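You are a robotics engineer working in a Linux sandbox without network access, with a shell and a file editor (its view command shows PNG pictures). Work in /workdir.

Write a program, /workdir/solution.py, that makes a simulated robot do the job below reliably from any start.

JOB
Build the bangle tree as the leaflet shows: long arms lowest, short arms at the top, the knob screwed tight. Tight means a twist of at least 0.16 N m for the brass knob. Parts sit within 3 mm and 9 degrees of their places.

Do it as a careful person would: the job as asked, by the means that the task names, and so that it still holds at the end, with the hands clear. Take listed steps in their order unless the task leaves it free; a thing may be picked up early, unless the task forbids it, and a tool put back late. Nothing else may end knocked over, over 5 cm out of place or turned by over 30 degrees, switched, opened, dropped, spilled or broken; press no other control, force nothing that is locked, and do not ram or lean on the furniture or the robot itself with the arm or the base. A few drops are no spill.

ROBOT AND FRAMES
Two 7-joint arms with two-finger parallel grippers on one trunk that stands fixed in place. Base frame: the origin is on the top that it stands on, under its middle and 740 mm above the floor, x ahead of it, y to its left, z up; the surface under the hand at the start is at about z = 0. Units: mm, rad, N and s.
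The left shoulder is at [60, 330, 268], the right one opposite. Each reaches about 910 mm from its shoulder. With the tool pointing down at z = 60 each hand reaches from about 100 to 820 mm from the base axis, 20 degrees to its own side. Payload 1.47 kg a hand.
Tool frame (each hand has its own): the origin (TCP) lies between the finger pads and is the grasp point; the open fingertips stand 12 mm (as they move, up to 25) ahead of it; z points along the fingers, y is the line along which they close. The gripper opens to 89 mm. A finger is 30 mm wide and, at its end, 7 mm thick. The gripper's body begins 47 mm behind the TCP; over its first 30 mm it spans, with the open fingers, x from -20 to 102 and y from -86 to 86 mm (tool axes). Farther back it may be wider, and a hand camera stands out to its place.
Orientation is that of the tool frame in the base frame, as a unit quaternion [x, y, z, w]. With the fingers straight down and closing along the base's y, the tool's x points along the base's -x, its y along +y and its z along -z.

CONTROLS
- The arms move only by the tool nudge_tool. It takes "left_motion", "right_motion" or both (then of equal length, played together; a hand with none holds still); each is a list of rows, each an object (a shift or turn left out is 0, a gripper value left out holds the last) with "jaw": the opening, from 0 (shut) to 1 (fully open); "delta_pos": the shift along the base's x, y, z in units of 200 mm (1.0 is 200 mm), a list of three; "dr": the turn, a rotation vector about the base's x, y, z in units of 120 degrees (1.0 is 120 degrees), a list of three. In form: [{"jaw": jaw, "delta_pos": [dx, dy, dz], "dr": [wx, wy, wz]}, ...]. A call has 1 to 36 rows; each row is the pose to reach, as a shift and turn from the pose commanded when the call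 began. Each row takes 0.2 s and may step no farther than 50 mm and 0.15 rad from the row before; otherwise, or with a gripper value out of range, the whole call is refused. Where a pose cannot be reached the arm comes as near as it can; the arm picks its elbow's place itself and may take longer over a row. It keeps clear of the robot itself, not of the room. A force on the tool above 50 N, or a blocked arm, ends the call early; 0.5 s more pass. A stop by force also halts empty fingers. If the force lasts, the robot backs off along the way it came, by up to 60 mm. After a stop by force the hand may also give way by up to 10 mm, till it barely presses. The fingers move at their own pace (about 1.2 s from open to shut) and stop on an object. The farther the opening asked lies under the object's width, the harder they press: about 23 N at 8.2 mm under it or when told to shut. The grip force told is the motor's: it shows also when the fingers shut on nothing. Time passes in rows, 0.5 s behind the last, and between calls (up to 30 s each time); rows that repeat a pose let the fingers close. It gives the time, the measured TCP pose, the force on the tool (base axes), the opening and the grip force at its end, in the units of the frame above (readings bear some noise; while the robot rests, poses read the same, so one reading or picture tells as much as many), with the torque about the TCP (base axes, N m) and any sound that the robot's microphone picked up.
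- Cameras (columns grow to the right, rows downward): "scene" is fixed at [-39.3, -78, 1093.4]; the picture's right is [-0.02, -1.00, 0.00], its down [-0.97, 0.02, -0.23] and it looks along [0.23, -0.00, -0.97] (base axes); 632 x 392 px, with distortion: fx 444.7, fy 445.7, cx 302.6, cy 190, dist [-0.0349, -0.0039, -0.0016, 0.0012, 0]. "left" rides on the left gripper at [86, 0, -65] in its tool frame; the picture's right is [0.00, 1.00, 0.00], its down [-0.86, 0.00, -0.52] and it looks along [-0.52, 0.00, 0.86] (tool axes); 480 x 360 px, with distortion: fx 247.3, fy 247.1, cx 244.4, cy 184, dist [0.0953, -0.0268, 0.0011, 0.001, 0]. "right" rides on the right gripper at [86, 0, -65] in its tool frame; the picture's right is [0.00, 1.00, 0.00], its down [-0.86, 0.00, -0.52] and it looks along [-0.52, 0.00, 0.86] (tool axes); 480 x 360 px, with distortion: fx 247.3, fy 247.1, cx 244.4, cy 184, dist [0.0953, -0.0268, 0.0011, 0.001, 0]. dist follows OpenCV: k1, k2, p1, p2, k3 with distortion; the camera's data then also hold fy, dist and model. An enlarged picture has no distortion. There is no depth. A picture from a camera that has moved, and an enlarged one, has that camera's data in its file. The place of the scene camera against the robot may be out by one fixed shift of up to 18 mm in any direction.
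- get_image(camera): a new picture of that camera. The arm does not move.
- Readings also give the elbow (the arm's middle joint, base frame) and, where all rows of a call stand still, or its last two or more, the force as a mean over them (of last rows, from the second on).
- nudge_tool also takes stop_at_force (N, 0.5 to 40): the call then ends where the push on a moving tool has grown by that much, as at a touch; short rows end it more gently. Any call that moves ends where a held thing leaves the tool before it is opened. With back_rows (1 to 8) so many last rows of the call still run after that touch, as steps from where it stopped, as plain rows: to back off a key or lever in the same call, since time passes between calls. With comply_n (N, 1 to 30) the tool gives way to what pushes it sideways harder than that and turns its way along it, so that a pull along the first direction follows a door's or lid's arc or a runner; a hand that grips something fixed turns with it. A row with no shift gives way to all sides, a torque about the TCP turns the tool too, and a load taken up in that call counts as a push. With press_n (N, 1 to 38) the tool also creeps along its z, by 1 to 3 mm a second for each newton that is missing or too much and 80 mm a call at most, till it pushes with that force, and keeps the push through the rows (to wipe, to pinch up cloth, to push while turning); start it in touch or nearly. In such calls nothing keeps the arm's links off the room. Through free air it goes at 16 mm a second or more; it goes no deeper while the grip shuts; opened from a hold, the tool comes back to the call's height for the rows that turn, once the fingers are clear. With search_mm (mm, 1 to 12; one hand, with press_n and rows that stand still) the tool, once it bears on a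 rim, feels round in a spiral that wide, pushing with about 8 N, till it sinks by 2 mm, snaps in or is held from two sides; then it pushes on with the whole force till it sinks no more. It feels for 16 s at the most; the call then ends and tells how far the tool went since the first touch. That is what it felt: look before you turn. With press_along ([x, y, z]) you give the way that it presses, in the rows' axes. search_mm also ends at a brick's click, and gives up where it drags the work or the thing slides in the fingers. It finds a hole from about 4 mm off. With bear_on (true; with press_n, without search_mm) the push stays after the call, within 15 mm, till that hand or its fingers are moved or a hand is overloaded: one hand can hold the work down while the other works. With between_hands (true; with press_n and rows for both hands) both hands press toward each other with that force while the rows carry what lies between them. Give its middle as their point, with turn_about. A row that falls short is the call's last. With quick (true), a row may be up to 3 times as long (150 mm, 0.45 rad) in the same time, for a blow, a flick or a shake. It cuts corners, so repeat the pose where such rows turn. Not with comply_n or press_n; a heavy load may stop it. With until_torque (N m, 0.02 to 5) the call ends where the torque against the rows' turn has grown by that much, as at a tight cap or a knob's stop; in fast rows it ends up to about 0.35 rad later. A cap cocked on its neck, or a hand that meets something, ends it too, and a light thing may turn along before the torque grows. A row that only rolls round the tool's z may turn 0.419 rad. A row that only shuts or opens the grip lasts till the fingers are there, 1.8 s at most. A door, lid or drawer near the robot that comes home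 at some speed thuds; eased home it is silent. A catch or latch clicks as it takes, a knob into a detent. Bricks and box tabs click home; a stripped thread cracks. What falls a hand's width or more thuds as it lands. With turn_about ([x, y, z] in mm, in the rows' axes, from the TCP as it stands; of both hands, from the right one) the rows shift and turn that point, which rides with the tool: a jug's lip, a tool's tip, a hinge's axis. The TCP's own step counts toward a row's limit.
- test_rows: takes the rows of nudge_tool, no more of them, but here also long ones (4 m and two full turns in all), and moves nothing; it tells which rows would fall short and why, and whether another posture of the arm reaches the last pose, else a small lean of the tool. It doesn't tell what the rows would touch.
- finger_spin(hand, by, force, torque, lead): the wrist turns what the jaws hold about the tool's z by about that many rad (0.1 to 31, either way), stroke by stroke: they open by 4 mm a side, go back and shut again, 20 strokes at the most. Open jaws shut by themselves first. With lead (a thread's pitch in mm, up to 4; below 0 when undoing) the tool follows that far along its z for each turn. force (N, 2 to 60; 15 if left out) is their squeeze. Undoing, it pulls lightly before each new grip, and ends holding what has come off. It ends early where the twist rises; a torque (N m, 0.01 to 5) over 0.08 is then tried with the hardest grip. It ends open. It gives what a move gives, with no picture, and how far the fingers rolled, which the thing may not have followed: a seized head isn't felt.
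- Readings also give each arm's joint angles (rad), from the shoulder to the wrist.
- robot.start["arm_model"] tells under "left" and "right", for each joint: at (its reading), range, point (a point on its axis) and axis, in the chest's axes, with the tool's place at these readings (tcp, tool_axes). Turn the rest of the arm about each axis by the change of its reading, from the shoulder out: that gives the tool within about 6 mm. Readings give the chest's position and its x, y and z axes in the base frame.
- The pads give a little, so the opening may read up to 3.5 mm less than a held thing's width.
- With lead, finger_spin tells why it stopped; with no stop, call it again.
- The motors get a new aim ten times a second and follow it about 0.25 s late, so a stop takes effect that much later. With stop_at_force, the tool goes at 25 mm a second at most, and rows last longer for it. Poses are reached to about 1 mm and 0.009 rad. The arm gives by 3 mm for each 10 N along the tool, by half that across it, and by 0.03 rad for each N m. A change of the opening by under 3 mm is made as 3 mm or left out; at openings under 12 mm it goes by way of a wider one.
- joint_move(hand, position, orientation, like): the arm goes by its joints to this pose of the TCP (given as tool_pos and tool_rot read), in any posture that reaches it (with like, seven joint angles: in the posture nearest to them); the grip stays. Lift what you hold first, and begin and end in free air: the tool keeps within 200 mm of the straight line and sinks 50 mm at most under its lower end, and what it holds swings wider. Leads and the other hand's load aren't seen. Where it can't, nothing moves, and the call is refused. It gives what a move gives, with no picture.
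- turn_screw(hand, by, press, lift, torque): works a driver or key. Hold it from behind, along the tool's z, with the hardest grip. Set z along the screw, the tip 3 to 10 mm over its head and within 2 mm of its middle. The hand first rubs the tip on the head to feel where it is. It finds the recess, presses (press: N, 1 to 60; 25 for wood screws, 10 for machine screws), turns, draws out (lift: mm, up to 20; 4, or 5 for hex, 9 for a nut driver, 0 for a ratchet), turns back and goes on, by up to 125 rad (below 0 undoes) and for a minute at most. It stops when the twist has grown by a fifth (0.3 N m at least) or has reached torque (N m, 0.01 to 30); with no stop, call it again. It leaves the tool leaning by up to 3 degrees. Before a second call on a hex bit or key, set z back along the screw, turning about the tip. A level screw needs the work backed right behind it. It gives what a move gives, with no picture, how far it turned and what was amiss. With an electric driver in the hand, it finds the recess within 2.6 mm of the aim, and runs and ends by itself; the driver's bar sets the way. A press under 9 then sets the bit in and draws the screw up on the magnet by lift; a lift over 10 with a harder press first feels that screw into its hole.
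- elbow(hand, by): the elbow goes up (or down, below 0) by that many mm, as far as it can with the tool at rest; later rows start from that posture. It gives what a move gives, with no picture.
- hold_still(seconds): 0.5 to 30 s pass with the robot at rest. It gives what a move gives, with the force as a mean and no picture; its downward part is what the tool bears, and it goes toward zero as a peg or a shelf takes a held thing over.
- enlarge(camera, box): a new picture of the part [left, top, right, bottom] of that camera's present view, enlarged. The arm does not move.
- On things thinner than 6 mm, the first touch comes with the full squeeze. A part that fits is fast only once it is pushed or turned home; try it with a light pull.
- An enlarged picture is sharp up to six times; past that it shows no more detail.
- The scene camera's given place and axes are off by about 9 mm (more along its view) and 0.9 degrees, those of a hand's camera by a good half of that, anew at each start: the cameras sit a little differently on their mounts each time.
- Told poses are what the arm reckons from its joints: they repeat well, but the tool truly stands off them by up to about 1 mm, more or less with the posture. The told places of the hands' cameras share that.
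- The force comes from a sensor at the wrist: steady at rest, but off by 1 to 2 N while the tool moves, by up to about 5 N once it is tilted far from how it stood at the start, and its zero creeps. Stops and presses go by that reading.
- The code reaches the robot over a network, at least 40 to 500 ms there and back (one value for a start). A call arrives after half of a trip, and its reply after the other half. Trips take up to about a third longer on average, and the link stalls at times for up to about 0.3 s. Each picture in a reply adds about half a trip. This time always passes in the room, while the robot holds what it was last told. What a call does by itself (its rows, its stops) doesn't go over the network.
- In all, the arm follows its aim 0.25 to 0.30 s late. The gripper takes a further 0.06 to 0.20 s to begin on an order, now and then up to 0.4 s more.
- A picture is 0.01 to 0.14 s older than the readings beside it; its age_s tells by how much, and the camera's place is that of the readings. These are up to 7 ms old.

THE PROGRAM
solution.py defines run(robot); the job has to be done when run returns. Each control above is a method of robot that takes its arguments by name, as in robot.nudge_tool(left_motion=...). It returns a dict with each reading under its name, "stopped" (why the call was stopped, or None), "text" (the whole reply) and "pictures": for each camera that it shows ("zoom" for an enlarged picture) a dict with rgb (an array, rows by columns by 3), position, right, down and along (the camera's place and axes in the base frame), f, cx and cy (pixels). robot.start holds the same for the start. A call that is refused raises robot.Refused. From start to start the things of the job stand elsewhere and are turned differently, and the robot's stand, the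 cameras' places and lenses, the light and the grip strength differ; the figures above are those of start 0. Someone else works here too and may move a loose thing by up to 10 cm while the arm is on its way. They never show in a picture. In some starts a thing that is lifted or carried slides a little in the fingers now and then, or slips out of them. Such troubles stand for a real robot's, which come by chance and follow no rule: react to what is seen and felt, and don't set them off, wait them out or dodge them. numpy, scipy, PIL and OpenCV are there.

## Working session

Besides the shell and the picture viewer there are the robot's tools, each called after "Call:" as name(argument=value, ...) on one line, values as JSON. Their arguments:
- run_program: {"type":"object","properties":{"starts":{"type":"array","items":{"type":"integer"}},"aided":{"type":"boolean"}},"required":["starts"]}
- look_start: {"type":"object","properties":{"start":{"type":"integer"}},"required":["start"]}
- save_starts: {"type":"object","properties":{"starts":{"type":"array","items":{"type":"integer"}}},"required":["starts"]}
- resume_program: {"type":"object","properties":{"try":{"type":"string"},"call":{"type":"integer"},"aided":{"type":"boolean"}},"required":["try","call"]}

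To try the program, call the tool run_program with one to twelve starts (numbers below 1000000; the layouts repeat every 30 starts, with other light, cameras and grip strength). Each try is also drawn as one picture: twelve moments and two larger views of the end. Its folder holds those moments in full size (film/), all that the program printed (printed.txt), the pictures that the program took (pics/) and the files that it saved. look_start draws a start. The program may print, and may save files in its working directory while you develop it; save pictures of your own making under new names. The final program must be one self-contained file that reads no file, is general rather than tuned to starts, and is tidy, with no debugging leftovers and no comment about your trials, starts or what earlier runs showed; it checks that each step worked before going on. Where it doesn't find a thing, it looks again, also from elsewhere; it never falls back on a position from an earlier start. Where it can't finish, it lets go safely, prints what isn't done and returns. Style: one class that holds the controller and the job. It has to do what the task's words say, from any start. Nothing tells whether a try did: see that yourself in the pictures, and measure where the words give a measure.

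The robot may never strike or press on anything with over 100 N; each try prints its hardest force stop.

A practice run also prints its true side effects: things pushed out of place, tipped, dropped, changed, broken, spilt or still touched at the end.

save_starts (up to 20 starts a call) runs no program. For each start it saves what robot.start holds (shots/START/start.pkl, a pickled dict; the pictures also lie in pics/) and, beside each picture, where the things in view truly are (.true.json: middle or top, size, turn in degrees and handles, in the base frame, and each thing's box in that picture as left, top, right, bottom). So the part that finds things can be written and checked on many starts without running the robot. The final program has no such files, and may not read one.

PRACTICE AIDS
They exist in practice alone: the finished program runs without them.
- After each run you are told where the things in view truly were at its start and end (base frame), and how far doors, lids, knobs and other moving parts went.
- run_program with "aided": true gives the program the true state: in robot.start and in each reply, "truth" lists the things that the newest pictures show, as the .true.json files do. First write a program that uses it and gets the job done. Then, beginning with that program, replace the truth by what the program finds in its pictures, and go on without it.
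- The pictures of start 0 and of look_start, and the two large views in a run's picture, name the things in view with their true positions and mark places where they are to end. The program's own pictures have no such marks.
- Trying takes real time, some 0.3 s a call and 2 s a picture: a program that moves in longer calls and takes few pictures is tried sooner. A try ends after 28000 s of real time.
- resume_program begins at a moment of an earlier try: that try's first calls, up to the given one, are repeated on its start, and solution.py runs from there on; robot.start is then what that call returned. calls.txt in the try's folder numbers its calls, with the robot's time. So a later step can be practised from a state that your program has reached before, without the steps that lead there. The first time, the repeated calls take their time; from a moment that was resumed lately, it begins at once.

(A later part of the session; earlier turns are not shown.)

```bash
cd /workdir && cat dev/src/d_*.py dev/src/e_*.py dev/src/f_*.py
```

```text
# ------------------------------------------------------------------ finding things

def round_kind(model, colour, count, rings, turns, width, floor):
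    return Record(shape=model, colour=colour, count=count, rings=rings, turns=turns, width=width, floor=floor, length=0, side=0)


def on_side(side):
    """The pose of an arm that is rolled onto the right (1) or left (-1) face of its head."""
    return pose(8 * UP, roll=90 * side) @ pose(-9 * UP)


def arm_kind(length, colour, side=0):
    model, width, floor = arm_shape(length, np.eye(4)), 8.0, 3.0
    if side:
        heel = pose((7 - length / 2, 0, 0))
        rest = heel @ pose(pitch=np.degrees(4 / (length - 7))) @ inv(heel) @ on_side(side)
        model, width, floor = arm_shape(length, rest, foot=0.3), 18.0, 1.5
    return Record(shape=model, colour=colour, count=4, rings=None, width=width, floor=floor, length=length, side=side)


# rings: the radii and the height of circles to look for; width and floor: where the fingers take it.
PARTS = {
    "foot": round_kind(foot_shape(), "white", 1, ((74.7,), 15.6), range(0, 90, 15), 8.9, 150.0),
    "dish": round_kind(dish_shape(), "white", 1, ((56.0,), 13.0), (0,), 32.0, 15.0),
    "spool": round_kind(spool_shape(), "white", 2, ((24.0, 7.0), 32.0), (0,), 48.0, 2.5),
    "pale hub": round_kind(hub_shape(0), "wood", 2, ((29.0,), 11.0), range(0, 90, 9), 58.0, 2.5),
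    "dark hub": round_kind(hub_shape(45), "dark", 1, ((29.0,), 11.0), range(0, 90, 9), 58.0, 2.5),
    "knob": round_kind(knob_shape(), "brass", 1, ((23.0,), 3.9), (0,), 29.5, 6.5),
    "long arm": arm_kind(103, "green"),
    "medium arm": arm_kind(84, "pink"),
    "short arm": arm_kind(65, "blue"),
}
# An arm that has fallen over is a kind of its own.
KINDS = {**PARTS, **{f"{kind} on its {word} side": arm_kind(about.length, about.colour, side)
                     for kind, about in PARTS.items() if about.length for word, side in (("left", -1), ("right", 1))}}
ON_TABLE = (20, 20, 3, 0.01, 0.01, 0.3)


def upright(kind):
    return kind.split(" on its ")[0]


def tints(view):
    """Per pixel log(red / green), log(blue / green) and log(green), each less that of the table top."""
    if "tints" not in view.fields:
        logs = np.log(cv2.GaussianBlur(view.rgb.astype(np.float32), (0, 0), 0.8) + 4)
        result = np.dstack([logs[..., 0] - logs[..., 1], logs[..., 2] - logs[..., 1], logs[..., 1]])
        places = np.argwhere(np.ones(result.shape[:2], bool))[::7]
        pixels, wood = result[places[:, 0], places[:, 1]], np.array([0.22, -0.32, 0])
        near = np.where(on_plane(view, places[:, ::-1], 0)[:, 0] < 500, 1, 0.02)
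        for width in (0.09, 0.07, 0.05, 0.04, 0.04):
            weights = near * np.exp(-0.5 * (norm(pixels[:, :2] - wood[:2], axis=1) / width) ** 2) + 1e-12
            wood = weights @ pixels / weights.sum()
        view.fields["tints"] = result - wood.astype(np.float32)
    return view.fields["tints"]


def colour_mask(view, colour):
    red, blue, light = np.moveaxis(tints(view), 2, 0)
    return {"green": (red < -0.22) & (blue < -0.2 - 1.1 * red) & (blue > -0.15),
            "blue": (red < -0.28) & (blue > 0.4),
            "pink": (red > -0.06) & (red < 0.22) & (blue > 0.17) & (light > -0.55),
            "white": (red < -0.08) & (red > -0.4) & (blue > 0.15) & (light > -0.3),
            "brass": (blue < -0.15) & (red > -0.2),
            "dark": (blue > 0.05) & (red > -0.15) & (light < -0.2),
            "wood": np.hypot(red, blue) < 0.15}[colour]


def outline(view, kind, frame):
    """The pixels that a part covers."""
    mask = np.zeros(view.rgb.shape[:2], np.uint8)
    for corners in KINDS[kind].shape.pieces:
        pixels = project(view, carry(frame, corners))[0].clip(-2000, 2000)
        cv2.fillConvexPoly(mask, cv2.convexHull(np.round(pixels * 8).astype(np.int32)), 1, shift=3)
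    return mask > 0


def ring_guesses(view, radii, height):
    """Places where circles of these radii show at that height."""
    scale, eye = 1.5, view.frame[:3, 3]
    rows, columns = view.rgb.shape[:2]
    span = on_plane(view, list(product((0, columns), (0, rows))), height)[:, :2].clip(eye[:2] - 550, eye[:2] + 550)
    xs, ys = (np.arange(low, high, scale) for low, high in zip(span.min(0), span.max(0)))
    grid = np.dstack([*np.meshgrid(xs, ys), np.full((len(ys), len(xs)), height)])
    pixels = project(view, grid)[0].astype(np.float32)
    flat = cv2.remap(view.rgb, pixels, None, cv2.INTER_LINEAR, borderMode=cv2.BORDER_REPLICATE)
    field, grain = edge_field(Record(rgb=flat, fields={}), 1.0)
    field = field[..., :2] / (field[..., 2:] + 4 * grain)
    half = int(radii[0] / scale) + 3
    x, y = np.meshgrid(*[np.arange(-half, half + 1) * scale] * 2)
    kernel = sum(np.exp(-0.5 * ((np.hypot(x, y) - radius) / 1.2) ** 2) / radius for radius in radii)
    angle = 2 * np.arctan2(y, x)
    scores = sum(cv2.filter2D(field[..., i], -1, kernel * part / kernel.sum(), borderType=cv2.BORDER_CONSTANT)
                 for i, part in enumerate((np.cos(angle), np.sin(angle))))
    peaks = (scores == cv2.dilate(scores, np.ones((21, 21)))) & (scores > 0.25)
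    return [pose((*place[:2], 0)) for place in grid[peaks][np.argsort(-scores[peaks])[:8]]]


def blob_guesses(view, colour, areas):
    """The middle and the long axis of each patch of that colour with an area (mm2) in that range."""
    count, labels = cv2.connectedComponents(colour_mask(view, colour).astype(np.uint8))
    guesses = []
    for label in np.flatnonzero(np.bincount(labels.ravel())[1:] > 25) + 1:
        points = on_plane(view, np.argwhere(labels == label)[:, ::-1], 12)
        if areas[0] < len(points) * (project(view, points.mean(0))[1] / view.f) ** 2 < areas[1]:
            middle, sides, angle = cv2.minAreaRect(points[:, :2].astype(np.float32))
            guesses.append(pose((*middle, 0), angle + 90 * (sides[1] > sides[0])))
    return guesses


def looks_right(view, kind, frame):
    """Whether the picture has the part's colour there, wood around it, and for a spool its dark bore."""
    inside = outline(view, kind, frame)
    if inside.sum() < 40 or colour_mask(view, KINDS[kind].colour)[inside].mean() < 0.3:
        return False
    around = (cv2.dilate(inside.astype(np.uint8), np.ones((15, 15))) > 0) & ~inside
    if (colour_mask(view, "wood") & (tints(view)[..., 2] > -0.7))[around].mean() < 0.4:
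        return False
    if kind != "spool":
        return True
    bore, face = (np.median(lookup(tints(view)[..., 2], project(view, carry(frame, ring(radius, 32)))[0][None]))
                  for radius in (3, 16))
    return bore < face - 0.15


def recognise(view, kind, guesses, reach):
    """The fit of a part that stands on the table near one of these poses, or None if it isn't plainly there."""
    model = KINDS[kind].shape
    frame, score = search(view, model, guesses, reach)
    if score < 0.45:
        return None
    result = fit([view], model, frame, ON_TABLE, width=2.5)
    share = result.count / max(len(visible_edges(view, model, result.frame, whole=True)[0]), 1)
    result.merit = score * share
    return result if share > 0.45 and looks_right(view, kind, result.frame) else None


def spot(view, kinds):
    """The parts of these kinds that a picture shows standing on the table."""
    found = []
    for kind in kinds:
        about = KINDS[kind]
        if about.rings:
            guesses, turns, reach = ring_guesses(view, *about.rings), about.turns, 12 if "hub" in kind else 3
        else:
            guesses = blob_guesses(view, about.colour, (5 * about.length, 40 * about.length))
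            turns, reach = [flip + turn for flip in (0, 180) for turn in range(-12, 13, 3)], 12
        for guess in guesses:
            inside = outline(view, kind, guess)
            if inside.sum() >= 40 and colour_mask(view, about.colour)[inside].mean() > 0.15:
                seen = recognise(view, kind, [guess @ pose(yaw=turn) for turn in turns], reach)
                found += [Record(kind=kind, frame=levelled(seen.frame), merit=seen.merit)] if seen else []
    return found


def levelled(frame):
    return pose((*frame[:2, 3], 0), heading(frame[:, 0]))


def merge(sightings):
    """One part for each cluster of sightings; of each kind the most convincing ones, as many as there are."""
    parts = []
    for seen in sorted(sightings, key=lambda seen: -seen.merit):
        same = [part for part in parts if norm(part.frame[:2, 3] - seen.frame[:2, 3]) < 25]
        if not same:
            parts.append(Record(**vars(seen)))
        elif same[0].kind == seen.kind:
            same[0].merit += 0.3 * seen.merit
    parts.sort(key=lambda part: -part.merit)
    return [part for kind in KINDS for part in [part for part in parts if part.kind == kind][:KINDS[kind].count]]


def adjoint(frame):
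    """Turns a small motion in the axes of `frame` into the same motion in the axes that it is given in."""
    turn = frame[:3, :3]
    return np.block([[turn, np.cross(frame[:3, 3], turn.T).T], [np.zeros((3, 3)), turn]])


def calibrate(views, parts):
    """For each hand the correction of its camera's told pose that makes the views agree on the parts."""
    hands = sorted({view.hand for view in views})
    spreads = np.r_[[8, 8, 8, 0.015, 0.015, 0.015] * len(hands), [0.3, 0.3, 0.3, 6e-4, 6e-4, 6e-4] * len(views),
                    [30, 30, 0.2, 0.002, 0.002, 0.5] * len(parts)]
    slot = np.eye(len(spreads)).reshape(-1, 6, len(spreads))
    slopes, errors = [], []
    for (i, view), (j, part) in product(enumerate(views, len(hands)), enumerate(parts, len(hands) + len(views))):
        seen = recognise(view, part.kind, [part.frame], 14)
        if seen:
            root = np.linalg.cholesky(seen.information + 1e-9 * np.eye(6)).T
            slopes.append(root @ (slot[j] - adjoint(inv(seen.frame) @ view.frame) @ (slot[hands.index(view.hand)] + slot[i])))
            errors.append(root @ to_vector(inv(part.frame) @ seen.frame))
    slopes, errors = np.reshape(slopes, (-1, 6, len(spreads))), np.reshape(errors, (-1, 6))
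    weights = np.ones(len(errors))
    for _ in range(8):
        weighted = slopes * weights[:, None, None]
        change = np.linalg.solve(np.tensordot(weighted, slopes, ((0, 1), (0, 1))) + np.diag(spreads ** -2.0),
                                 np.tensordot(errors, weighted))
        weights = 1 / (1 + ((slopes @ change - errors) ** 2).sum(1) / 6)
    return dict(zip(hands, map(from_vector, change.reshape(-1, 6))))


# ------------------------------------------------------------------ paths

BASES = {"left": np.array([60.0, 330.0]), "right": np.array([60.0, -330.0])}
SHOULDER_HEIGHT, ELBOW_HEIGHT, WRIST = 268.0, 550.0, (0.0, 0.0, -247.0)
CAMERA = pose((86.3, 0, -65.2)) @ pose(pitch=-31.1) @ pose(yaw=90)


def base_distance(places):
    """How far places on the table are from the nearer arm's base."""
    return np.min([norm(places - base, axis=-1) for base in BASES.values()], 0)


def tool_pose(place, yaw, lean=0.0):
    """Fingers down, the camera toward `yaw`, the gripper's body leaning toward the camera's side."""
    return pose(place, yaw, lean, 180)


def tool_yaw(tool):
    return heading(tool[:3, 1]) + 90


def between(a, b, share):
    turn = Rotation.from_matrix(b[:3, :3] @ a[:3, :3].T).as_rotvec()
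    result = from_vector(np.r_[0, 0, 0, turn * share]) @ a
    result[:3, 3] = a[:3, 3] + (b[:3, 3] - a[:3, 3]) * share
    return result


def gap(a, b):
    """The distance and the angle between two poses."""
    step = to_vector(inv(a) @ b)
    return norm(step[:3]), norm(step[3:])


def polar(base, tool):
    """Radius, bearing, height and the camera's direction against that bearing, about an arm's base."""
    offset = tool[:2, 3] - base
    return np.array([norm(offset), heading(offset), tool[2, 3], wrap(tool_yaw(tool) - heading(offset))])


def swing(base, a, b):
    """Poses from a to b that go round the arm's base and never turn the camera through the wrist's stop."""
    first, last = polar(base, a), polar(base, b)
    slants = [pose(yaw=-tool_yaw(tool)) @ shifted(tool, -tool[:3, 3]) for tool in (a, b)]
    count = int(max(abs(last - first) / (14, 800 / max(first[0], last[0]), np.inf, 7))) + 2
    poses = []
    for share in np.arange(1, count + 1) / count:
        radius, bearing, height, twist = first + (last - first) * share
        place = carry(pose((*base, height), bearing), (radius, 0, 0))
        poses.append(pose(place, bearing + twist) @ between(*slants, share))
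    return poses


def strain(hand, tool):
    """A rough measure of how awkward a pose is for an arm; 100 and more is out of the question."""
    wrist = carry(tool, WRIST) - (*BASES[hand], SHOULDER_HEIGHT)
    radius, bearing, _, twist = polar(BASES[hand], tool)
    twist = max(abs(twist), abs(wrap(tool_yaw(tool) - heading(wrist))))
    other = min(norm(carry(tool, point)[:2] - BASES[hand] * (1, -1)) for point in (WRIST, (0, 0, 0)))
    limits = ((norm(wrist[:2]), 320, 175), (radius, 240, 70), (norm(wrist), 560, 715), (twist, 40, 181),
              (abs(bearing), 75, 135), (other, 340, 200))
    shares = [max(0.0, (value - easy) / (limit - easy)) for value, easy, limit in limits]
    return sum(3 * share ** 2 + 100 * (share > 1) for share in shares)


def paced(poses, stride):
    """Poses for one row each along a path, easing in and out."""
    lengths = [max(far / stride, angle / 0.13, 1e-6) for far, angle in map(gap, poses[:-1], poses[1:])]
    marks = np.r_[0, np.cumsum(lengths)]
    count = int(np.ceil(marks[-1])) + (2 if marks[-1] > 0.3 else 0)
    speeds = np.minimum(np.minimum(np.arange(count), np.arange(count)[::-1]) + 1, 3)
    places = np.interp(np.cumsum(speeds) / speeds.sum() * marks[-1], marks, np.arange(len(poses)))
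    legs = np.minimum(places.astype(int), len(poses) - 2)
    return [between(poses[leg], poses[leg + 1], place - leg) for leg, place in zip(legs, places)]


def as_rows(start, poses):
    return [{"delta_pos": ((goal[:3, 3] - start[:3, 3]) / 200).tolist(),
             "dr": (Rotation.from_matrix(goal[:3, :3] @ start[:3, :3].T).as_rotvec() / np.radians(120)).tolist()}
            for goal in poses]


# ------------------------------------------------------------------ what stands in the way

CELL, ORIGIN, GRID = 2.0, np.array([-240.0, -1260.0]), (570, 1050)
MARGINS = (2, 4, 8, 14)


def cells(points):
    index = np.round((points[..., :2] - ORIGIN) / CELL).astype(int).clip(0, np.array(GRID) - 1)
    return index[..., 0], index[..., 1]


def disc(radius):
    x, y = np.mgrid[-radius:radius + 1, -radius:radius + 1]
    return (np.hypot(x, y) <= radius + 0.3).astype(np.uint8)


def stamp(bodies):
    """A map of heights under convex bodies given by their corners."""
    heights = np.zeros(GRID, np.float32)
    for corners in sorted(bodies, key=lambda corners: corners[:, 2].max()):
        pixels = np.round((corners[:, 1::-1] - ORIGIN[::-1]) / CELL * 8).astype(np.int32)
        cv2.fillConvexPoly(heights, cv2.convexHull(pixels), float(corners[:, 2].max()), shift=3)
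    return heights


def large_patches(mask, area):
    _, labels, sizes, _ = cv2.connectedComponentsWithStats(mask.astype(np.uint8), connectivity=4)
    return np.isin(labels, 1 + np.flatnonzero(sizes[1:, cv2.CC_STAT_AREA] > area))


def bare_table(view, parts):
    """The pixels that show the table top, or parts of the job on it."""
    wood = colour_mask(view, "wood") & (edge_field(view, 0.8)[0][..., 2] < 0.005)
    known = cv2.dilate(np.any([outline(view, part.kind, part.frame) for part in parts], 0).astype(np.uint8), disc(6))
    return large_patches(cv2.morphologyEx(wood | known, cv2.MORPH_OPEN, disc(2)), 2500)


def map_room(views, parts):
    """Heights of what is no part of the job, and where the table is bare.

    Boards lean back; the rest stands upright, and is boxed in by groups since some of it has the table's colour.
    """
    grid = np.dstack([*np.indices(GRID) * CELL + ORIGIN[:, None, None], np.zeros(GRID)])
    bare, seen = np.zeros(GRID, bool), np.zeros(GRID, bool)
    for view in views:
        pixels = project(view, grid)[0]
        bare |= lookup(bare_table(view, parts).astype(np.float32), pixels) > 0.9
        seen |= lookup(np.ones(view.rgb.shape[:2], np.float32), pixels) > 0.9
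    top = np.argwhere(large_patches(bare, 15000))
    table = cv2.fillConvexPoly(np.zeros(GRID, np.uint8), cv2.convexHull(top[:, ::-1].astype(np.int32)), 1)
    table = cv2.erode(table, disc(6)) > 0
    ahead = np.maximum.accumulate(table, 0) & (grid[..., 0] > 470)
    covered = (seen & ~bare & (table | ahead) & (grid[..., 0] > 160)).astype(np.uint8)
    covered = cv2.morphologyEx(covered, cv2.MORPH_OPEN, disc(6))
    boards = cv2.dilate(cv2.morphologyEx(covered, cv2.MORPH_OPEN, disc(30)), disc(14)) * covered * ahead
    rise = 2.0 * CELL * np.cumsum(np.maximum.accumulate(boards, 0), 0)
    groups = cv2.connectedComponents(cv2.dilate(covered * (rise == 0), disc(14)))[1] * covered * (rise == 0)
    for group in np.unique(groups)[1:]:
        rows, columns = np.nonzero(groups == group)
        covered[rows.min():rows.max() + 1, columns.min():columns.max() + 1] = 1
    heights = np.where(rise > 0, np.minimum(rise + 10, 300), 100 * covered)
    return heights.astype(np.float32), table & bare


def tip_lead(opening):
    """How far the fingertips stand ahead of the grasp point."""
    return np.interp(opening, (0, 8, 27, 58, 89), (24.0, 24.2, 23.8, 20.5, 11.6))


def finger_bodies(opening):
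    """The two fingers as convex bodies in the tool frame: pad, backing and linkage."""
    inner, tip = opening / 2, tip_lead(opening)
    knee_y, knee_z = (np.interp(opening, (8, 27, 58, 89), values) for values in ((56, 64, 76, 87), (-38, -43, -54, -69)))
    finger = [box((-15.5, 15.5), (inner, inner + 7), (tip - 41, tip)),
              box((-8, 8), (inner + 7, inner + 13.5), (tip - 45, tip - 10)),
              box((-16, 16), (inner + 1, inner + 18), (tip - 37, -47)),
              np.r_[box((-8, 8), (inner + 12,), (tip - 36,)), box((-8, 8), (40, knee_y), (knee_z + 3, knee_z - 15))]]
    return finger + [corners * (1, -1, 1) for corners in finger]


HAND_BODIES = [
    np.r_[box((-26, 26), (-50, 50), (-47,)), box((-37, 37), (-53, 53), (-150,))],
    box((-58, -30), (-25, 25), (-120, -82)),
    np.r_[box((35,), (-6, 6), (-128, -119)), box((82,), (-6, 6), (-97, -86))],
    np.array([(x, y, z) for y in (-14, 14) for x, z in ((75, -77), (98, -65), (110, -86), (92, -98))], float),
    drum(48, -290, -150),
]
HALF_BALL = np.vstack([ring(56 * np.sin(angle), -56 * np.cos(angle), int(36 * np.sin(angle)) + 1) for angle in np.arange(9) / 5.1])


def skin(bodies, spacing):
    """Points all over the surface of convex bodies."""
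    points = []
    for corners in bodies:
        for a, b, c in corners[ConvexHull(corners).simplices]:
            count = int(max(norm(a - b), norm(b - c), norm(c - a)) / spacing) + 2
            u, v = np.tril_indices(count + 1)
            points.append(a + np.outer(u, b - a) / count + np.outer(v, c - b) / count)
    points = np.vstack(points)
    return points[np.unique(np.round(points / spacing * 1.3), axis=0, return_index=True)[1]]


@lru_cache(None)
def tool_skin(opening):
    return np.r_[skin(finger_bodies(opening), 4), skin(HAND_BODIES, 7)]


def forearm_skin(hand, tool):
    """Points on the underside of the forearm's end, which stands off the tool's axis on the side of the elbow."""
    wrist = carry(tool, WRIST)
    back = np.r_[BASES[hand], ELBOW_HEIGHT] - wrist
    turn = heading(back @ tool[:3, :3])
    centres = [carry(tool @ pose(WRIST, turn + more), (76, 0, 0)) for more in (0, -30, 30)]
    centres += [centres[0] + length * back / norm(back) for length in (70, 140)]
    return np.vstack([HALF_BALL + centre for centre in centres])


@lru_cache(None)
def part_skin(kind):
    return skin(KINDS[kind].shape.pieces, 5)


def grown(heights):
    """The map of heights grown by each of the margins."""
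    maps = [cv2.dilate(heights, disc(round(margin / CELL))) for margin in MARGINS]
    return [np.where(heights > 0, heights + margin, 0) for heights, margin in zip(maps, MARGINS)]


def clearance(maps, points):
    """The widest of the margins that the points keep from everything, or 0."""
    index, kept = cells(points), 0
    for margin, heights in zip(MARGINS, maps):
        if (points[:, 2] < heights[index]).any():
            break
        kept = margin
    return kept


def arch(path, skin_at, heights):
    """The path raised, in one rise and one fall, so that the points that move with the tool pass over the heights."""
    needed = []
    for tool in path:
        placed = skin_at(tool)
        needed.append(tool[2, 3] + max(0, (np.maximum(heights[cells(placed)], MARGINS[-1]) - placed[:, 2]).max()))
    needed = np.array(needed)
    needed = np.maximum(needed, np.maximum(np.r_[needed[1:], 0], np.r_[0, needed[:-1]]))
    levels = np.minimum(np.maximum.accumulate(needed), np.maximum.accumulate(needed[::-1])[::-1])
    return [shifted(tool, (level - tool[2, 3]) * UP) for tool, level in zip(path, levels)]
```

```bash
cd /workdir && sed -n 1,450p dev/src/g_job.py
```

```text
# ------------------------------------------------------------------ the job

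POST_TOP, TREE_RADIUS, SLOT_RADIUS, SLOT_DEPTH, THREAD_DEPTH = 196.0, 122.0, 11.4, 18.0, 7.0
FULL_OPENING, GRASP_ROOM, RELEASE_ROOM = 89.0, 14.0, 9.0
KNOB_TORQUE = 0.23
# Where the hands survey the table from: radius, bearing, height and twist about the arm's base, and lean.
STATIONS = {"left": [(400, 10, 380, -60, -25), (420, -25, 380, 40, -25),
                     *[(440, -50, 330, twist, 0) for twist in (110, 0, -110)], (380, -66, 380, -20, -25)],
            "right": [(340, -90, 360, 90, -10), (380, -75, 380, 0, -25), (400, -40, 380, 70, -25), (400, 0, 380, -60, -25),
                      *[(380, 35, 330, twist, 0) for twist in (-110, 0, 110)], (340, 60, 380, 10, -25)]}
ROBOT = [drum(22, 0, 1100), drum(58, 0, 16),
         *[body + (*base, 0) for base in BASES.values() for body in (drum(63, 0, 10), drum(53, 0, 330))]]
# Costs for choosing among moves: by the margin kept from obstacles, and for a stop on the table on the way.
CROWDING = dict(zip((0, *MARGINS), (100, 6, 2.5, 0.8, 0)))
DETOUR = 2.0
# Where a part that sticks on its way into its seat is tried next: shifts along and across the fingers' faces.
PROBES = (((0, 0), (0.9, 0), (-0.9, 0)), ((1.8, 0), (-1.8, 0), (0, 0)), ((0, 0.9), (0, -0.9)))


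def slots(kind):
    """The four poses of an arm in the axes of its hub."""
    return [pose(yaw=yaw) @ pose((SLOT_RADIUS + KINDS[kind].length / 2, 0, 22 - SLOT_DEPTH)) for yaw in range(0, 360, 90)]


def tier(hub, arm, height, turn):
    seat = pose((0, 0, height), turn)
    return [(hub, seat), *[(arm, seat @ slot) for slot in slots(arm)]]


# The steps of the leaflet: each part with its pose in the foot's axes.
TREE = [("dish", pose(16 * UP)), *tier("pale hub", "long arm", 56, 0),
        ("spool", pose(78 * UP)), *tier("dark hub", "medium arm", 110, 45),
        ("spool", pose(132 * UP)), *tier("pale hub", "short arm", 164, 0), ("knob", pose(186 * UP))]


def pieces(kind, frame):
    return [carry(frame, piece) for piece in KINDS[kind].shape.pieces]


def righting_grasp(about, lean=12, tilt=12):
    """A fallen arm is pinched by the upper wing of its head, and the hand leans back till the arm nearly stands."""
    tip = (3.6 - about.length / 2, -6.5 * about.side, 12.5)
    tool = tool_pose(tip, -90 * about.side, lean) @ pose(-tip_lead(7) * UP)
    edge = pose((0, -8 * about.side, 0))
    holding = edge @ pose(roll=tilt * about.side) @ inv(edge) @ inv(on_side(about.side)) @ tool
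    return Record(taking=tool[None], holding=holding[None], costs=np.zeros((1, 1)), width=7.2)


@lru_cache(None)
def grasps(kind, purpose):
    """Poses of the tool in the part's axes, as it takes the part and as it holds it, with costs for being less than ideal.

    The purpose is to "fit" the part to the tree, to "move" it on the table or to "right" it.
    An arm is taken close to its head for the slot, since a longer lever would turn it between the fingers.
    Just to move it, fingers rolled to one side will do: it rolls with them as they shut.
    """
    about = KINDS[kind]
    if purpose == "right":
        return righting_grasp(about)
    places, yaws, leans, rolls = {0: 0}, range(0, 360, 15), (0, 15, 24, 32, 40, -20), (0,)
    if about.length and purpose == "fit":
        places, yaws, leans = {36: 0, 42: 0.6, 48: 1.2}, (0, 180), (0, 12, 24, -15, -30)
    elif about.side:
        places, yaws, leans = {18: 1, 33: 0}, (0, 180), (0, 15, 30, -15, -30)
    elif about.length:
        places, yaws, leans = {18: 2, 36: 0.2, 48: 0, about.length - 12: 1}, (0, 180), (0, 15, 30, 42, -15, -30)
        rolls = (0, -18, 18, -32, 32)
    elif kind == "foot":
        yaws = range(0, 360, 90)
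    elif kind == "knob" and purpose == "fit":
        leans = (0,)
    elif purpose == "move":
        leans += (50, -40)
    fingers, taking, holding, costs = np.vstack(finger_bodies(about.width + GRASP_ROOM)), [], [], []
    for place, yaw, lean, roll in product(places, yaws, leans, rolls):
        tool = pose((place - about.length / 2, 0, 0), roll=roll) @ tool_pose((0, 0, 0), yaw, lean) @ pose(-tip_lead(about.width) * UP)
        tips = fingers + (tip_lead(about.width) - tip_lead(about.width + GRASP_ROOM)) * UP
        tool = shifted(tool, (about.floor - carry(tool, tips)[:, 2].min()) * UP)
        taking.append(tool)
        holding.append(pose(17 * UP, roll=-roll) @ shifted(tool, -17 * UP))
        costs.append([places[place] + abs(lean) / 30 + abs(roll) / 5])
    return Record(taking=np.array(taking), holding=np.array(holding), costs=np.array(costs), width=about.width)


class TreeBuilder:
    """Drives the robot through the leaflet. A step that goes wrong raises RuntimeError and is tried again."""

    def __init__(self, robot):
        self.robot, self.reply = robot, robot.start
        self.lenses = {hand: robot.start["pictures"][hand] for hand in BASES}
        self.mounts = {hand: np.eye(4) for hand in BASES}
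        self.offsets = {hand: np.eye(4) for hand in BASES}
        self.hand, self.aims, self.shunned, self.planned = "right", {}, [], []
        self.foot, self.load, self.loose, self.built = None, None, [], []
        self.room, self.table, self.reserved, self.site_ready = stamp(ROBOT), None, stamp([]), False
        self.tight, self.tries = False, 0

    # -------------------------------------------------------------- moving

    def call(self, control, **arguments):
        try:
            self.reply = getattr(self.robot, control)(**arguments)
        except self.robot.Refused as refusal:
            raise RuntimeError(f"{control} was refused: {refusal}") from refusal

    def tool(self):
        """The working tool's pose, in agreement with the told pose of its camera."""
        result = pose(self.reply[self.hand + "_tool_pos"])
        result[:3, :3] = Rotation.from_quat(self.reply[self.hand + "_tool_rot"]).as_matrix()
        return result @ self.offsets[self.hand]

    def aim(self):
        return self.aims.get(self.hand, self.tool())

    def force(self):
        return np.array(self.reply[self.hand + "_contact_force"])

    def opening(self):
        return self.reply[self.hand + "_opening"]

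    def set_jaws(self, opening):
        self.call("nudge_tool", **{self.hand + "_motion": [{"jaw": min(opening / FULL_OPENING, 1.0)}]})

    def reaches(self, poses):
        """Whether the working arm can go through these poses."""
        return "fall short" not in self.robot.test_rows(**{self.hand + "_motion": as_rows(self.aim(), poses)})["text"]

    def shun(self, tool, cost=100):
        """Makes a pose of the working hand costly at any height, by default out of the question."""
        self.shunned.append((self.hand, tool, cost))

    def play(self, poses, **options):
        """Takes the tool through the poses, one a row. True if nothing stopped it.

        Rows count from the commanded pose, which the joints follow only roughly. So it is kept track of as
        a running mean of the poses reached.
        """
        for first in range(0, len(poses), 36):
            rows = poses[first:first + 36]
            if not self.reaches(rows):
                self.shun(poses[-1])
                raise RuntimeError(f"the {self.hand} hand would fall short")
            self.call("nudge_tool", **{self.hand + "_motion": as_rows(self.aim(), rows)}, **options)
            strayed = self.reply["stopped"] or gap(rows[-1], self.tool())[0] > 5
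            self.aims[self.hand] = between(rows[-1], self.tool(), 1.0 if strayed else 0.5)
            if strayed:
                return False
        return True

    def follow(self, *legs):
        """Takes the tool along paths through free air, slowing down between them."""
        poses = [self.aim()]
        for leg in legs:
            poses += paced([poses[-1], *leg], 40)
        if not self.play(poses[1:]):
            raise RuntimeError(f"the {self.hand} hand didn't get there: {self.reply['stopped'] or 'it fell short'}")

    def rise(self, distance):
        if distance > 1:
            self.follow([shifted(self.aim(), distance * UP)])

    def lower(self, goal, force, stride):
        """Goes straight to the goal, feeling for a touch. True if there was none."""
        start = self.aim()
        count = int(gap(start, goal)[0] / stride) + 1
        return self.play([between(start, goal, (i + 1) / count) for i in range(count)], stop_at_force=force)

    def skin_at(self, tool):
        """The surface of the working hand, its load and its forearm, with the tool at that pose."""
        points = tool_skin(round(self.opening()))
        if self.load:
            points = np.r_[points, carry(self.load.grip, part_skin(self.load.kind))]
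        return np.r_[carry(tool, points), forearm_skin(self.hand, tool)]

    def travel(self, goal):
        """Goes to the goal over everything; near the camera's pole the hand turns only ahead of it."""
        start = self.aim()
        for heights, *detours in product(self.obstacles()[::-1], (0, 130), (0, 130)):
            stops = [start, shifted(start, (detours[0], 0, 0)), shifted(goal, (detours[1], 0, 0)), goal]
            legs = [swing(BASES[self.hand], a, b) for a, b in zip(stops, stops[1:]) if a is stops[1] or gap(a, b)[0] > 1]
            path = arch([start, *sum(legs, [])], self.skin_at, heights)
            if max(tool[2, 3] for tool in path) < 600:
                return self.follow(path[:1], path[1:], [goal])
        self.shun(goal)
        raise RuntimeError("there is no way past the camera's pole")

    def in_reach(self, stops):
        """Whether the working arm can swing through these poses."""
        path = [self.aim()]
        for stop in stops:
            path += swing(BASES[self.hand], path[-1], stop)[::-12][::-1]
        return self.reaches(path[1:37])

    def station(self, radius, bearing, height, twist, lean=0.0):
        return tool_pose(carry(pose((*BASES[self.hand], height), bearing), (radius, 0, 0)), bearing + twist, lean)

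    def climb(self, height):
        """Goes up to that height: straight if the arm can, else toward the middle of its reach."""
        for share in (0, 0.3, 0.7, 1):
            with suppress(RuntimeError):
                if self.aim()[2, 3] < height - 10:
                    raised = shifted(self.aim(), (height - self.aim()[2, 3]) * UP)
                    self.travel(between(raised, self.station(380, 0, height, 0), share))
                return
        raise RuntimeError(f"the {self.hand} hand can't rise")

    def park(self):
        """Takes the working arm to its own side, elbow up."""
        goal = self.station(330, -95 if self.hand == "right" else 95, 400, 0)
        if gap(self.tool(), goal)[0] > 10:
            self.climb(400)
            self.call("joint_move", hand=self.hand, position=goal[:3, 3].tolist(),
                      orientation=Rotation.from_matrix(goal[:3, :3]).as_quat().tolist(), like=[-1.66, -0.05, 0, 1.8, 0, 1.4, 0])
            self.aims[self.hand] = goal @ self.offsets[self.hand]

    def use(self, hand):
        if hand != self.hand:
            self.park()
            self.hand = hand

    # -------------------------------------------------------------- what is where

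    def placed(self, part):
        """The pose of a part in its seat on the tree."""
        return self.foot.frame @ part.seat

    def top_tier(self):
        """The newest hub and its arms, if there is one."""
        hubs = [step for step, part in enumerate(self.built) if "hub" in part.kind]
        return self.built[hubs[-1]:][:5] if hubs else []

    def hub(self):
        return self.top_tier()[0]

    def forget(self, part):
        self.loose = [other for other in self.loose if other is not part]

    def missing(self):
        known = [upright(part.kind) for part in (self.foot, self.load, *self.loose, *self.built) if part]
        return [kind for kind in PARTS if known.count(kind) < PARTS[kind].count]

    def heights(self, without=None):
        standing = [pieces(part.kind, part.frame) for part in (self.foot, *self.loose) if part and part is not without]
        standing += [pieces(part.kind, self.placed(part)) for part in self.built]
        return np.maximum(self.room, stamp(sum(standing, [])))

    def obstacles(self, without=None):
        return grown(self.heights(without))

    def tree_blockers(self, without=None):
        """The bodies of the tree, which hide what is behind them."""
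        parts = [(part.kind, self.placed(part)) for part in self.built if part is not without]
        return [(KINDS[kind].shape.bodies, frame) for kind, frame in [("foot", self.foot.frame), *parts]]

    def foot_model(self, with_top=False):
        """The edges of the foot and its post, hidden in places by the parts on it; if asked, with those of the top tier."""
        model = Record(**vars(KINDS["foot"].shape))
        model.bodies = model.bodies + [faces(piece) for part in self.built for piece in pieces(part.kind, part.seat)]
        for part in self.top_tier() if with_top else []:
            model.points = np.r_[model.points, carry(part.seat, KINDS[part.kind].shape.points)]
            model.tangents = np.r_[model.tangents, KINDS[part.kind].shape.tangents @ part.seat[:3, :3].T]
        return model

    # -------------------------------------------------------------- looking

    def look(self, corners=None):
        """A picture from the working hand, enlarged round these points if any are given."""
        self.call("hold_still", seconds=0.5)
        lens = self.lenses[self.hand]
        size = np.array(lens["rgb"].shape[1::-1], float)
        middle, half = size / 2, size / 2
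        if corners is not None:
            camera = Record(frame=self.tool() @ CAMERA @ self.mounts[self.hand], f=lens["f"], centre=(lens["cx"], lens["cy"]))
            pixels = project(camera, corners)[0].clip(0, size)
            half = half * np.clip(max((np.ptp(pixels, axis=0) + 30) / size), 1 / 6, 1)
            middle = np.clip((pixels.min(0) + pixels.max(0)) / 2, half, size - half)
        picture = self.robot.enlarge(camera=self.hand, box=np.r_[middle - half, middle + half].tolist())["pictures"]["zoom"]
        told = pose(picture["position"])
        told[:3, :3] = Rotation.from_matrix(np.c_[picture["right"], picture["down"], picture["along"]]).as_matrix()
        drift = inv(self.tool()) @ told @ inv(CAMERA)
        self.aims[self.hand], self.offsets[self.hand] = self.aim() @ drift, self.offsets[self.hand] @ drift
        fingers = [faces(body) for body in finger_bodies(self.opening())]
        return Record(rgb=picture["rgb"], f=picture["f"], centre=np.array([picture["cx"], picture["cy"]]), hand=self.hand,
                      frame=told @ self.mounts[self.hand], fields={}, blockers=[(fingers, self.tool())])

    def load_blockers(self):
        return [(KINDS[self.load.kind].shape.bodies, self.tool() @ self.load.grip)]

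    def look_down_on(self, place, distance, slant=0.0, across=None):
        """Points the camera at a place, at about that slant and best across the given direction."""
        maps, options = self.obstacles(), []
        for yaw, lean in product(range(0, 360, 20), (-31, -18, -5, 8)):
            tool = tool_pose((0, 0, 0), yaw, lean)
            tool = shifted(tool, place - carry(tool @ CAMERA, distance * UP))
            cost = self.effort(self.hand, tool) + abs(lean + 31 - slant) / 12 + gap(self.tool(), tool)[1] / 3
            cost += 0 if across is None else 4 * (tool[:3, 1] @ np.cross(across, UP)) ** 4
            options.append((cost + CROWDING[clearance(maps, self.skin_at(tool))], tool))
        for cost, tool in sorted(options, key=lambda option: option[0])[:8]:
            if cost < 100 and self.in_reach([tool]):
                self.travel(tool)
                return True
        return False

    def station_views(self, more_twist=0):
        for hand in sorted(BASES, key=lambda hand: hand != self.hand):
            self.use(hand)
            self.set_jaws(14)
            for radius, bearing, height, twist, lean in STATIONS[hand]:
                with suppress(RuntimeError):
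                    self.travel(self.station(radius, bearing, height, twist - more_twist * np.sign(twist or 1), lean))
                    yield self.look()

    def views_around(self, place):
        """Pictures from above a place, turned so that the fingers hide different parts, then from all over the table."""
        for distance, turn in ((340, 0), (340, 90), (460, 45)):
            if self.look_down_on(place * (1, 1, 0), distance, across=pose(yaw=turn)[:3, 0]):
                yield self.look()
        yield from self.station_views(60)
        yield from self.station_views()

    def survey(self):
        """Finds the parts and the obstacles, and how the cameras sit on the hands."""
        self.use("left")
        views = list(self.station_views())
        parts = merge([seen for view in views for seen in spot(view, PARTS)])
        if not any(part.kind == "foot" for part in parts):
            views += self.station_views(60)
            parts = merge([seen for view in views for seen in spot(view, PARTS)])
        if not any(part.kind == "foot" for part in parts):
            raise RuntimeError("the foot is nowhere to be seen")
        for _ in range(3):
            for hand, correction in calibrate(views, parts).items():
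                self.mounts[hand] = self.mounts[hand] @ correction
                for view in views:
                    view.frame = view.frame @ correction if view.hand == hand else view.frame
        for part in parts:
            sightings = [recognise(view, part.kind, [part.frame], 14) for view in views]
            part.frame = levelled(max(filter(None, sightings), key=lambda seen: seen.merit, default=part).frame)
        self.foot, *self.loose = parts
        for view in views:
            self.take_stock(view, self.missing())
        room, self.table = map_room(views, [self.foot, *self.loose])
        self.room = np.maximum(self.room, room)
        self.measure_foot()

    def take_stock(self, view, kinds):
        """Notes the loose parts of these kinds in a picture; one in a new place replaces a near one that is gone."""
        view.blockers += self.tree_blockers()
        for seen in merge(spot(view, [kind for kind in KINDS if upright(kind) in kinds and kind != "foot"])):
            alike = [part for part in self.loose if upright(part.kind) == upright(seen.kind) and gap(part.frame, seen.frame)[0] < 120]
            alike.sort(key=lambda part: gap(part.frame, seen.frame)[0])
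            if alike and gap(alike[0].frame, seen.frame)[0] < 16:
                self.forget(alike[0])
            elif any(gap(part.frame, seen.frame)[0] < 16 for part in self.loose):
                continue
            elif upright(seen.kind) not in self.missing():
                self.forget(next((part for part in alike if not recognise(view, part.kind, [part.frame], 6)), None))
            if upright(seen.kind) in self.missing():
                self.loose.append(seen)

    def find_parts(self, place):
        """Looks at what lies round a place, and farther off while a part is missing."""
        for count, view in enumerate(self.views_around(place)):
            self.take_stock(view, self.missing() if count else PARTS)
            if not self.missing():
                return
        self.tries += 3

    def find_foot(self):
        """Makes sure of where the foot stands, and looks for it if it is gone."""
        foot, model = self.foot, self.foot_model()
        for view in self.views_around(foot.frame[:3, 3]):
            turned = [guess @ pose(yaw=heading(foot.frame[:, 0])) for guess in ring_guesses(view, *KINDS["foot"].rings)]
            for guess in [foot.frame, *turned]:
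                frame, score = search(view, model, [guess], 8)
                seen = fit([view], model, frame, ON_TABLE, width=2.5)
                if score > 0.4 and seen.share > 0.55 and seen.count > 60:
                    moved, foot.frame = gap(foot.frame, seen.frame)[0], levelled(seen.frame)
                    self.site_ready &= moved < 20
                    return self.measure_foot()
        raise RuntimeError("the foot is nowhere to be seen")

    def measure_foot(self):
        """Measures the foot from above, and its turn by the top tier or else by the square of the post."""
        foot, model = self.foot, self.foot_model(with_top=True)
        self.use(min(BASES, key=lambda hand: norm(foot.frame[:2, 3] - BASES[hand]) - 150 * (hand == self.hand)))
        if not self.look_down_on(carry(foot.frame, 130 * UP), 230):
            raise RuntimeError("no pose gives a view of the foot")
        view = self.look(carry(foot.frame, np.r_[drum(95, 0, 20), drum(80, 60, 140)]))
        frame, _ = search(view, self.foot_model(), [foot.frame], 12)
        close = self.look(carry(frame, drum(8, 170, POST_TOP)))
        frame, _ = search(view if self.top_tier() else close, model, [frame @ pose(yaw=turn) for turn in range(-44, 45, 2)], 2)
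        seen = fit([view, close], model, frame, (5, 5, 0.1, 0.001, 0.001, 0.1))
        if seen.share < 0.45:
            raise RuntimeError("the foot isn't where it was")
        foot.frame = levelled(seen.frame)

    def check_tree(self):
        """Makes sure, past the held part, that the tree hasn't been moved."""
        model, view = self.foot_model(with_top=True), self.look(carry(self.foot.frame, drum(75, 0, 130)))
        seen = fit([view], model, self.foot.frame, (2, 2, 1, 0.002, 0.002, 0.02), self.load_blockers(), width=2.5)
        if seen.share < 0.4 and seen.sighted > 100:
            raise RuntimeError("the tree isn't where it was")

    def measure(self, part):
        """Measures a part on the table from where the hand is. True if it lies about as it was thought to."""
        about = KINDS[part.kind]
        model = self.foot_model() if part is self.foot else about.shape
        view = self.look(carry(part.frame, model.corners * (1.2, 1.2, 1)))
        view.blockers += [] if part is self.foot else self.tree_blockers()
        turns = (0, 180, -4, 176, 4, 184) if about.length else about.turns if "hub" in part.kind else (0,)
        frame, _ = search(view, model, [levelled(part.frame) @ pose(yaw=turn) for turn in turns], 6)
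        seen = fit([view], model, frame, (5, 5, 1, 0.001, 0.001, 0.1))
        if seen.share < 0.6:
            self.forget(part)
            raise RuntimeError(f"the {part.kind} isn't where it was")
        turn = heading((inv(part.frame) @ seen.frame)[:, 0])
        turn = turn if about.length else wrap(turn, 90) * ("hub" in part.kind)
        before, part.frame = part.frame, pose(seen.frame[:3, 3], heading(part.frame[:, 0]) + turn)
        return gap(before, part.frame)[0] < 4 and abs(turn) < 6

    def measure_load(self, *corners):
        """Measures how the held part sits in the fingers, unless the post hides it, in a picture that also shows these corners."""
        part, about = self.load, KINDS[self.load.kind]
        view = self.look(np.vstack([carry(self.tool() @ part.grip, about.shape.corners), *corners]))
        held = self.tool() @ part.grip
        spread = (0.08, 0.5, 1.5, 0.001, 0.03, 0.001) if about.length else (1, 1, 1, 0.01, 0.01, 0.05)
        spread = (0.3, 0.3, 1, 0.001, 0.001, 0.05) if part.kind == "knob" else spread
        seen = fit([view], about.shape, held, spread, self.tree_blockers(), width=2)
        if seen.share < (0.35 if about.length else 0.48) and seen.sighted > 25:
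            raise RuntimeError(f"the {part.kind} has shifted in the fingers")
        if not about.length and "hub" not in part.kind:
            seen.frame = seen.frame @ pose(yaw=-heading((inv(held) @ seen.frame)[:, 0]))
        part.grip = inv(self.tool()) @ seen.frame
        view.blockers += self.load_blockers()
        return view

    def sight(self, height):
        """Looks at the held part and its seat from both sides, at that height. Returns the tool's pose at the seat."""
        part, maps, views = self.load, self.obstacles(), []
        if KINDS[part.kind].length or part.kind == "knob":
            model, target, blockers = KINDS[self.hub().kind].shape, self.placed(self.hub()), self.tree_blockers(self.hub())
            focus = model.corners
        else:
            model, target, blockers, focus = self.foot_model(), self.foot.frame, [], drum(10, POST_TOP - 70, POST_TOP)
        seat = self.placed(part) @ inv(part.grip)
        for side in (-55, 55):
            stop = shifted(seat, height * UP + seat[:3, 1] * side)
            if clearance(maps, self.skin_at(stop)):
                self.follow([stop])
```

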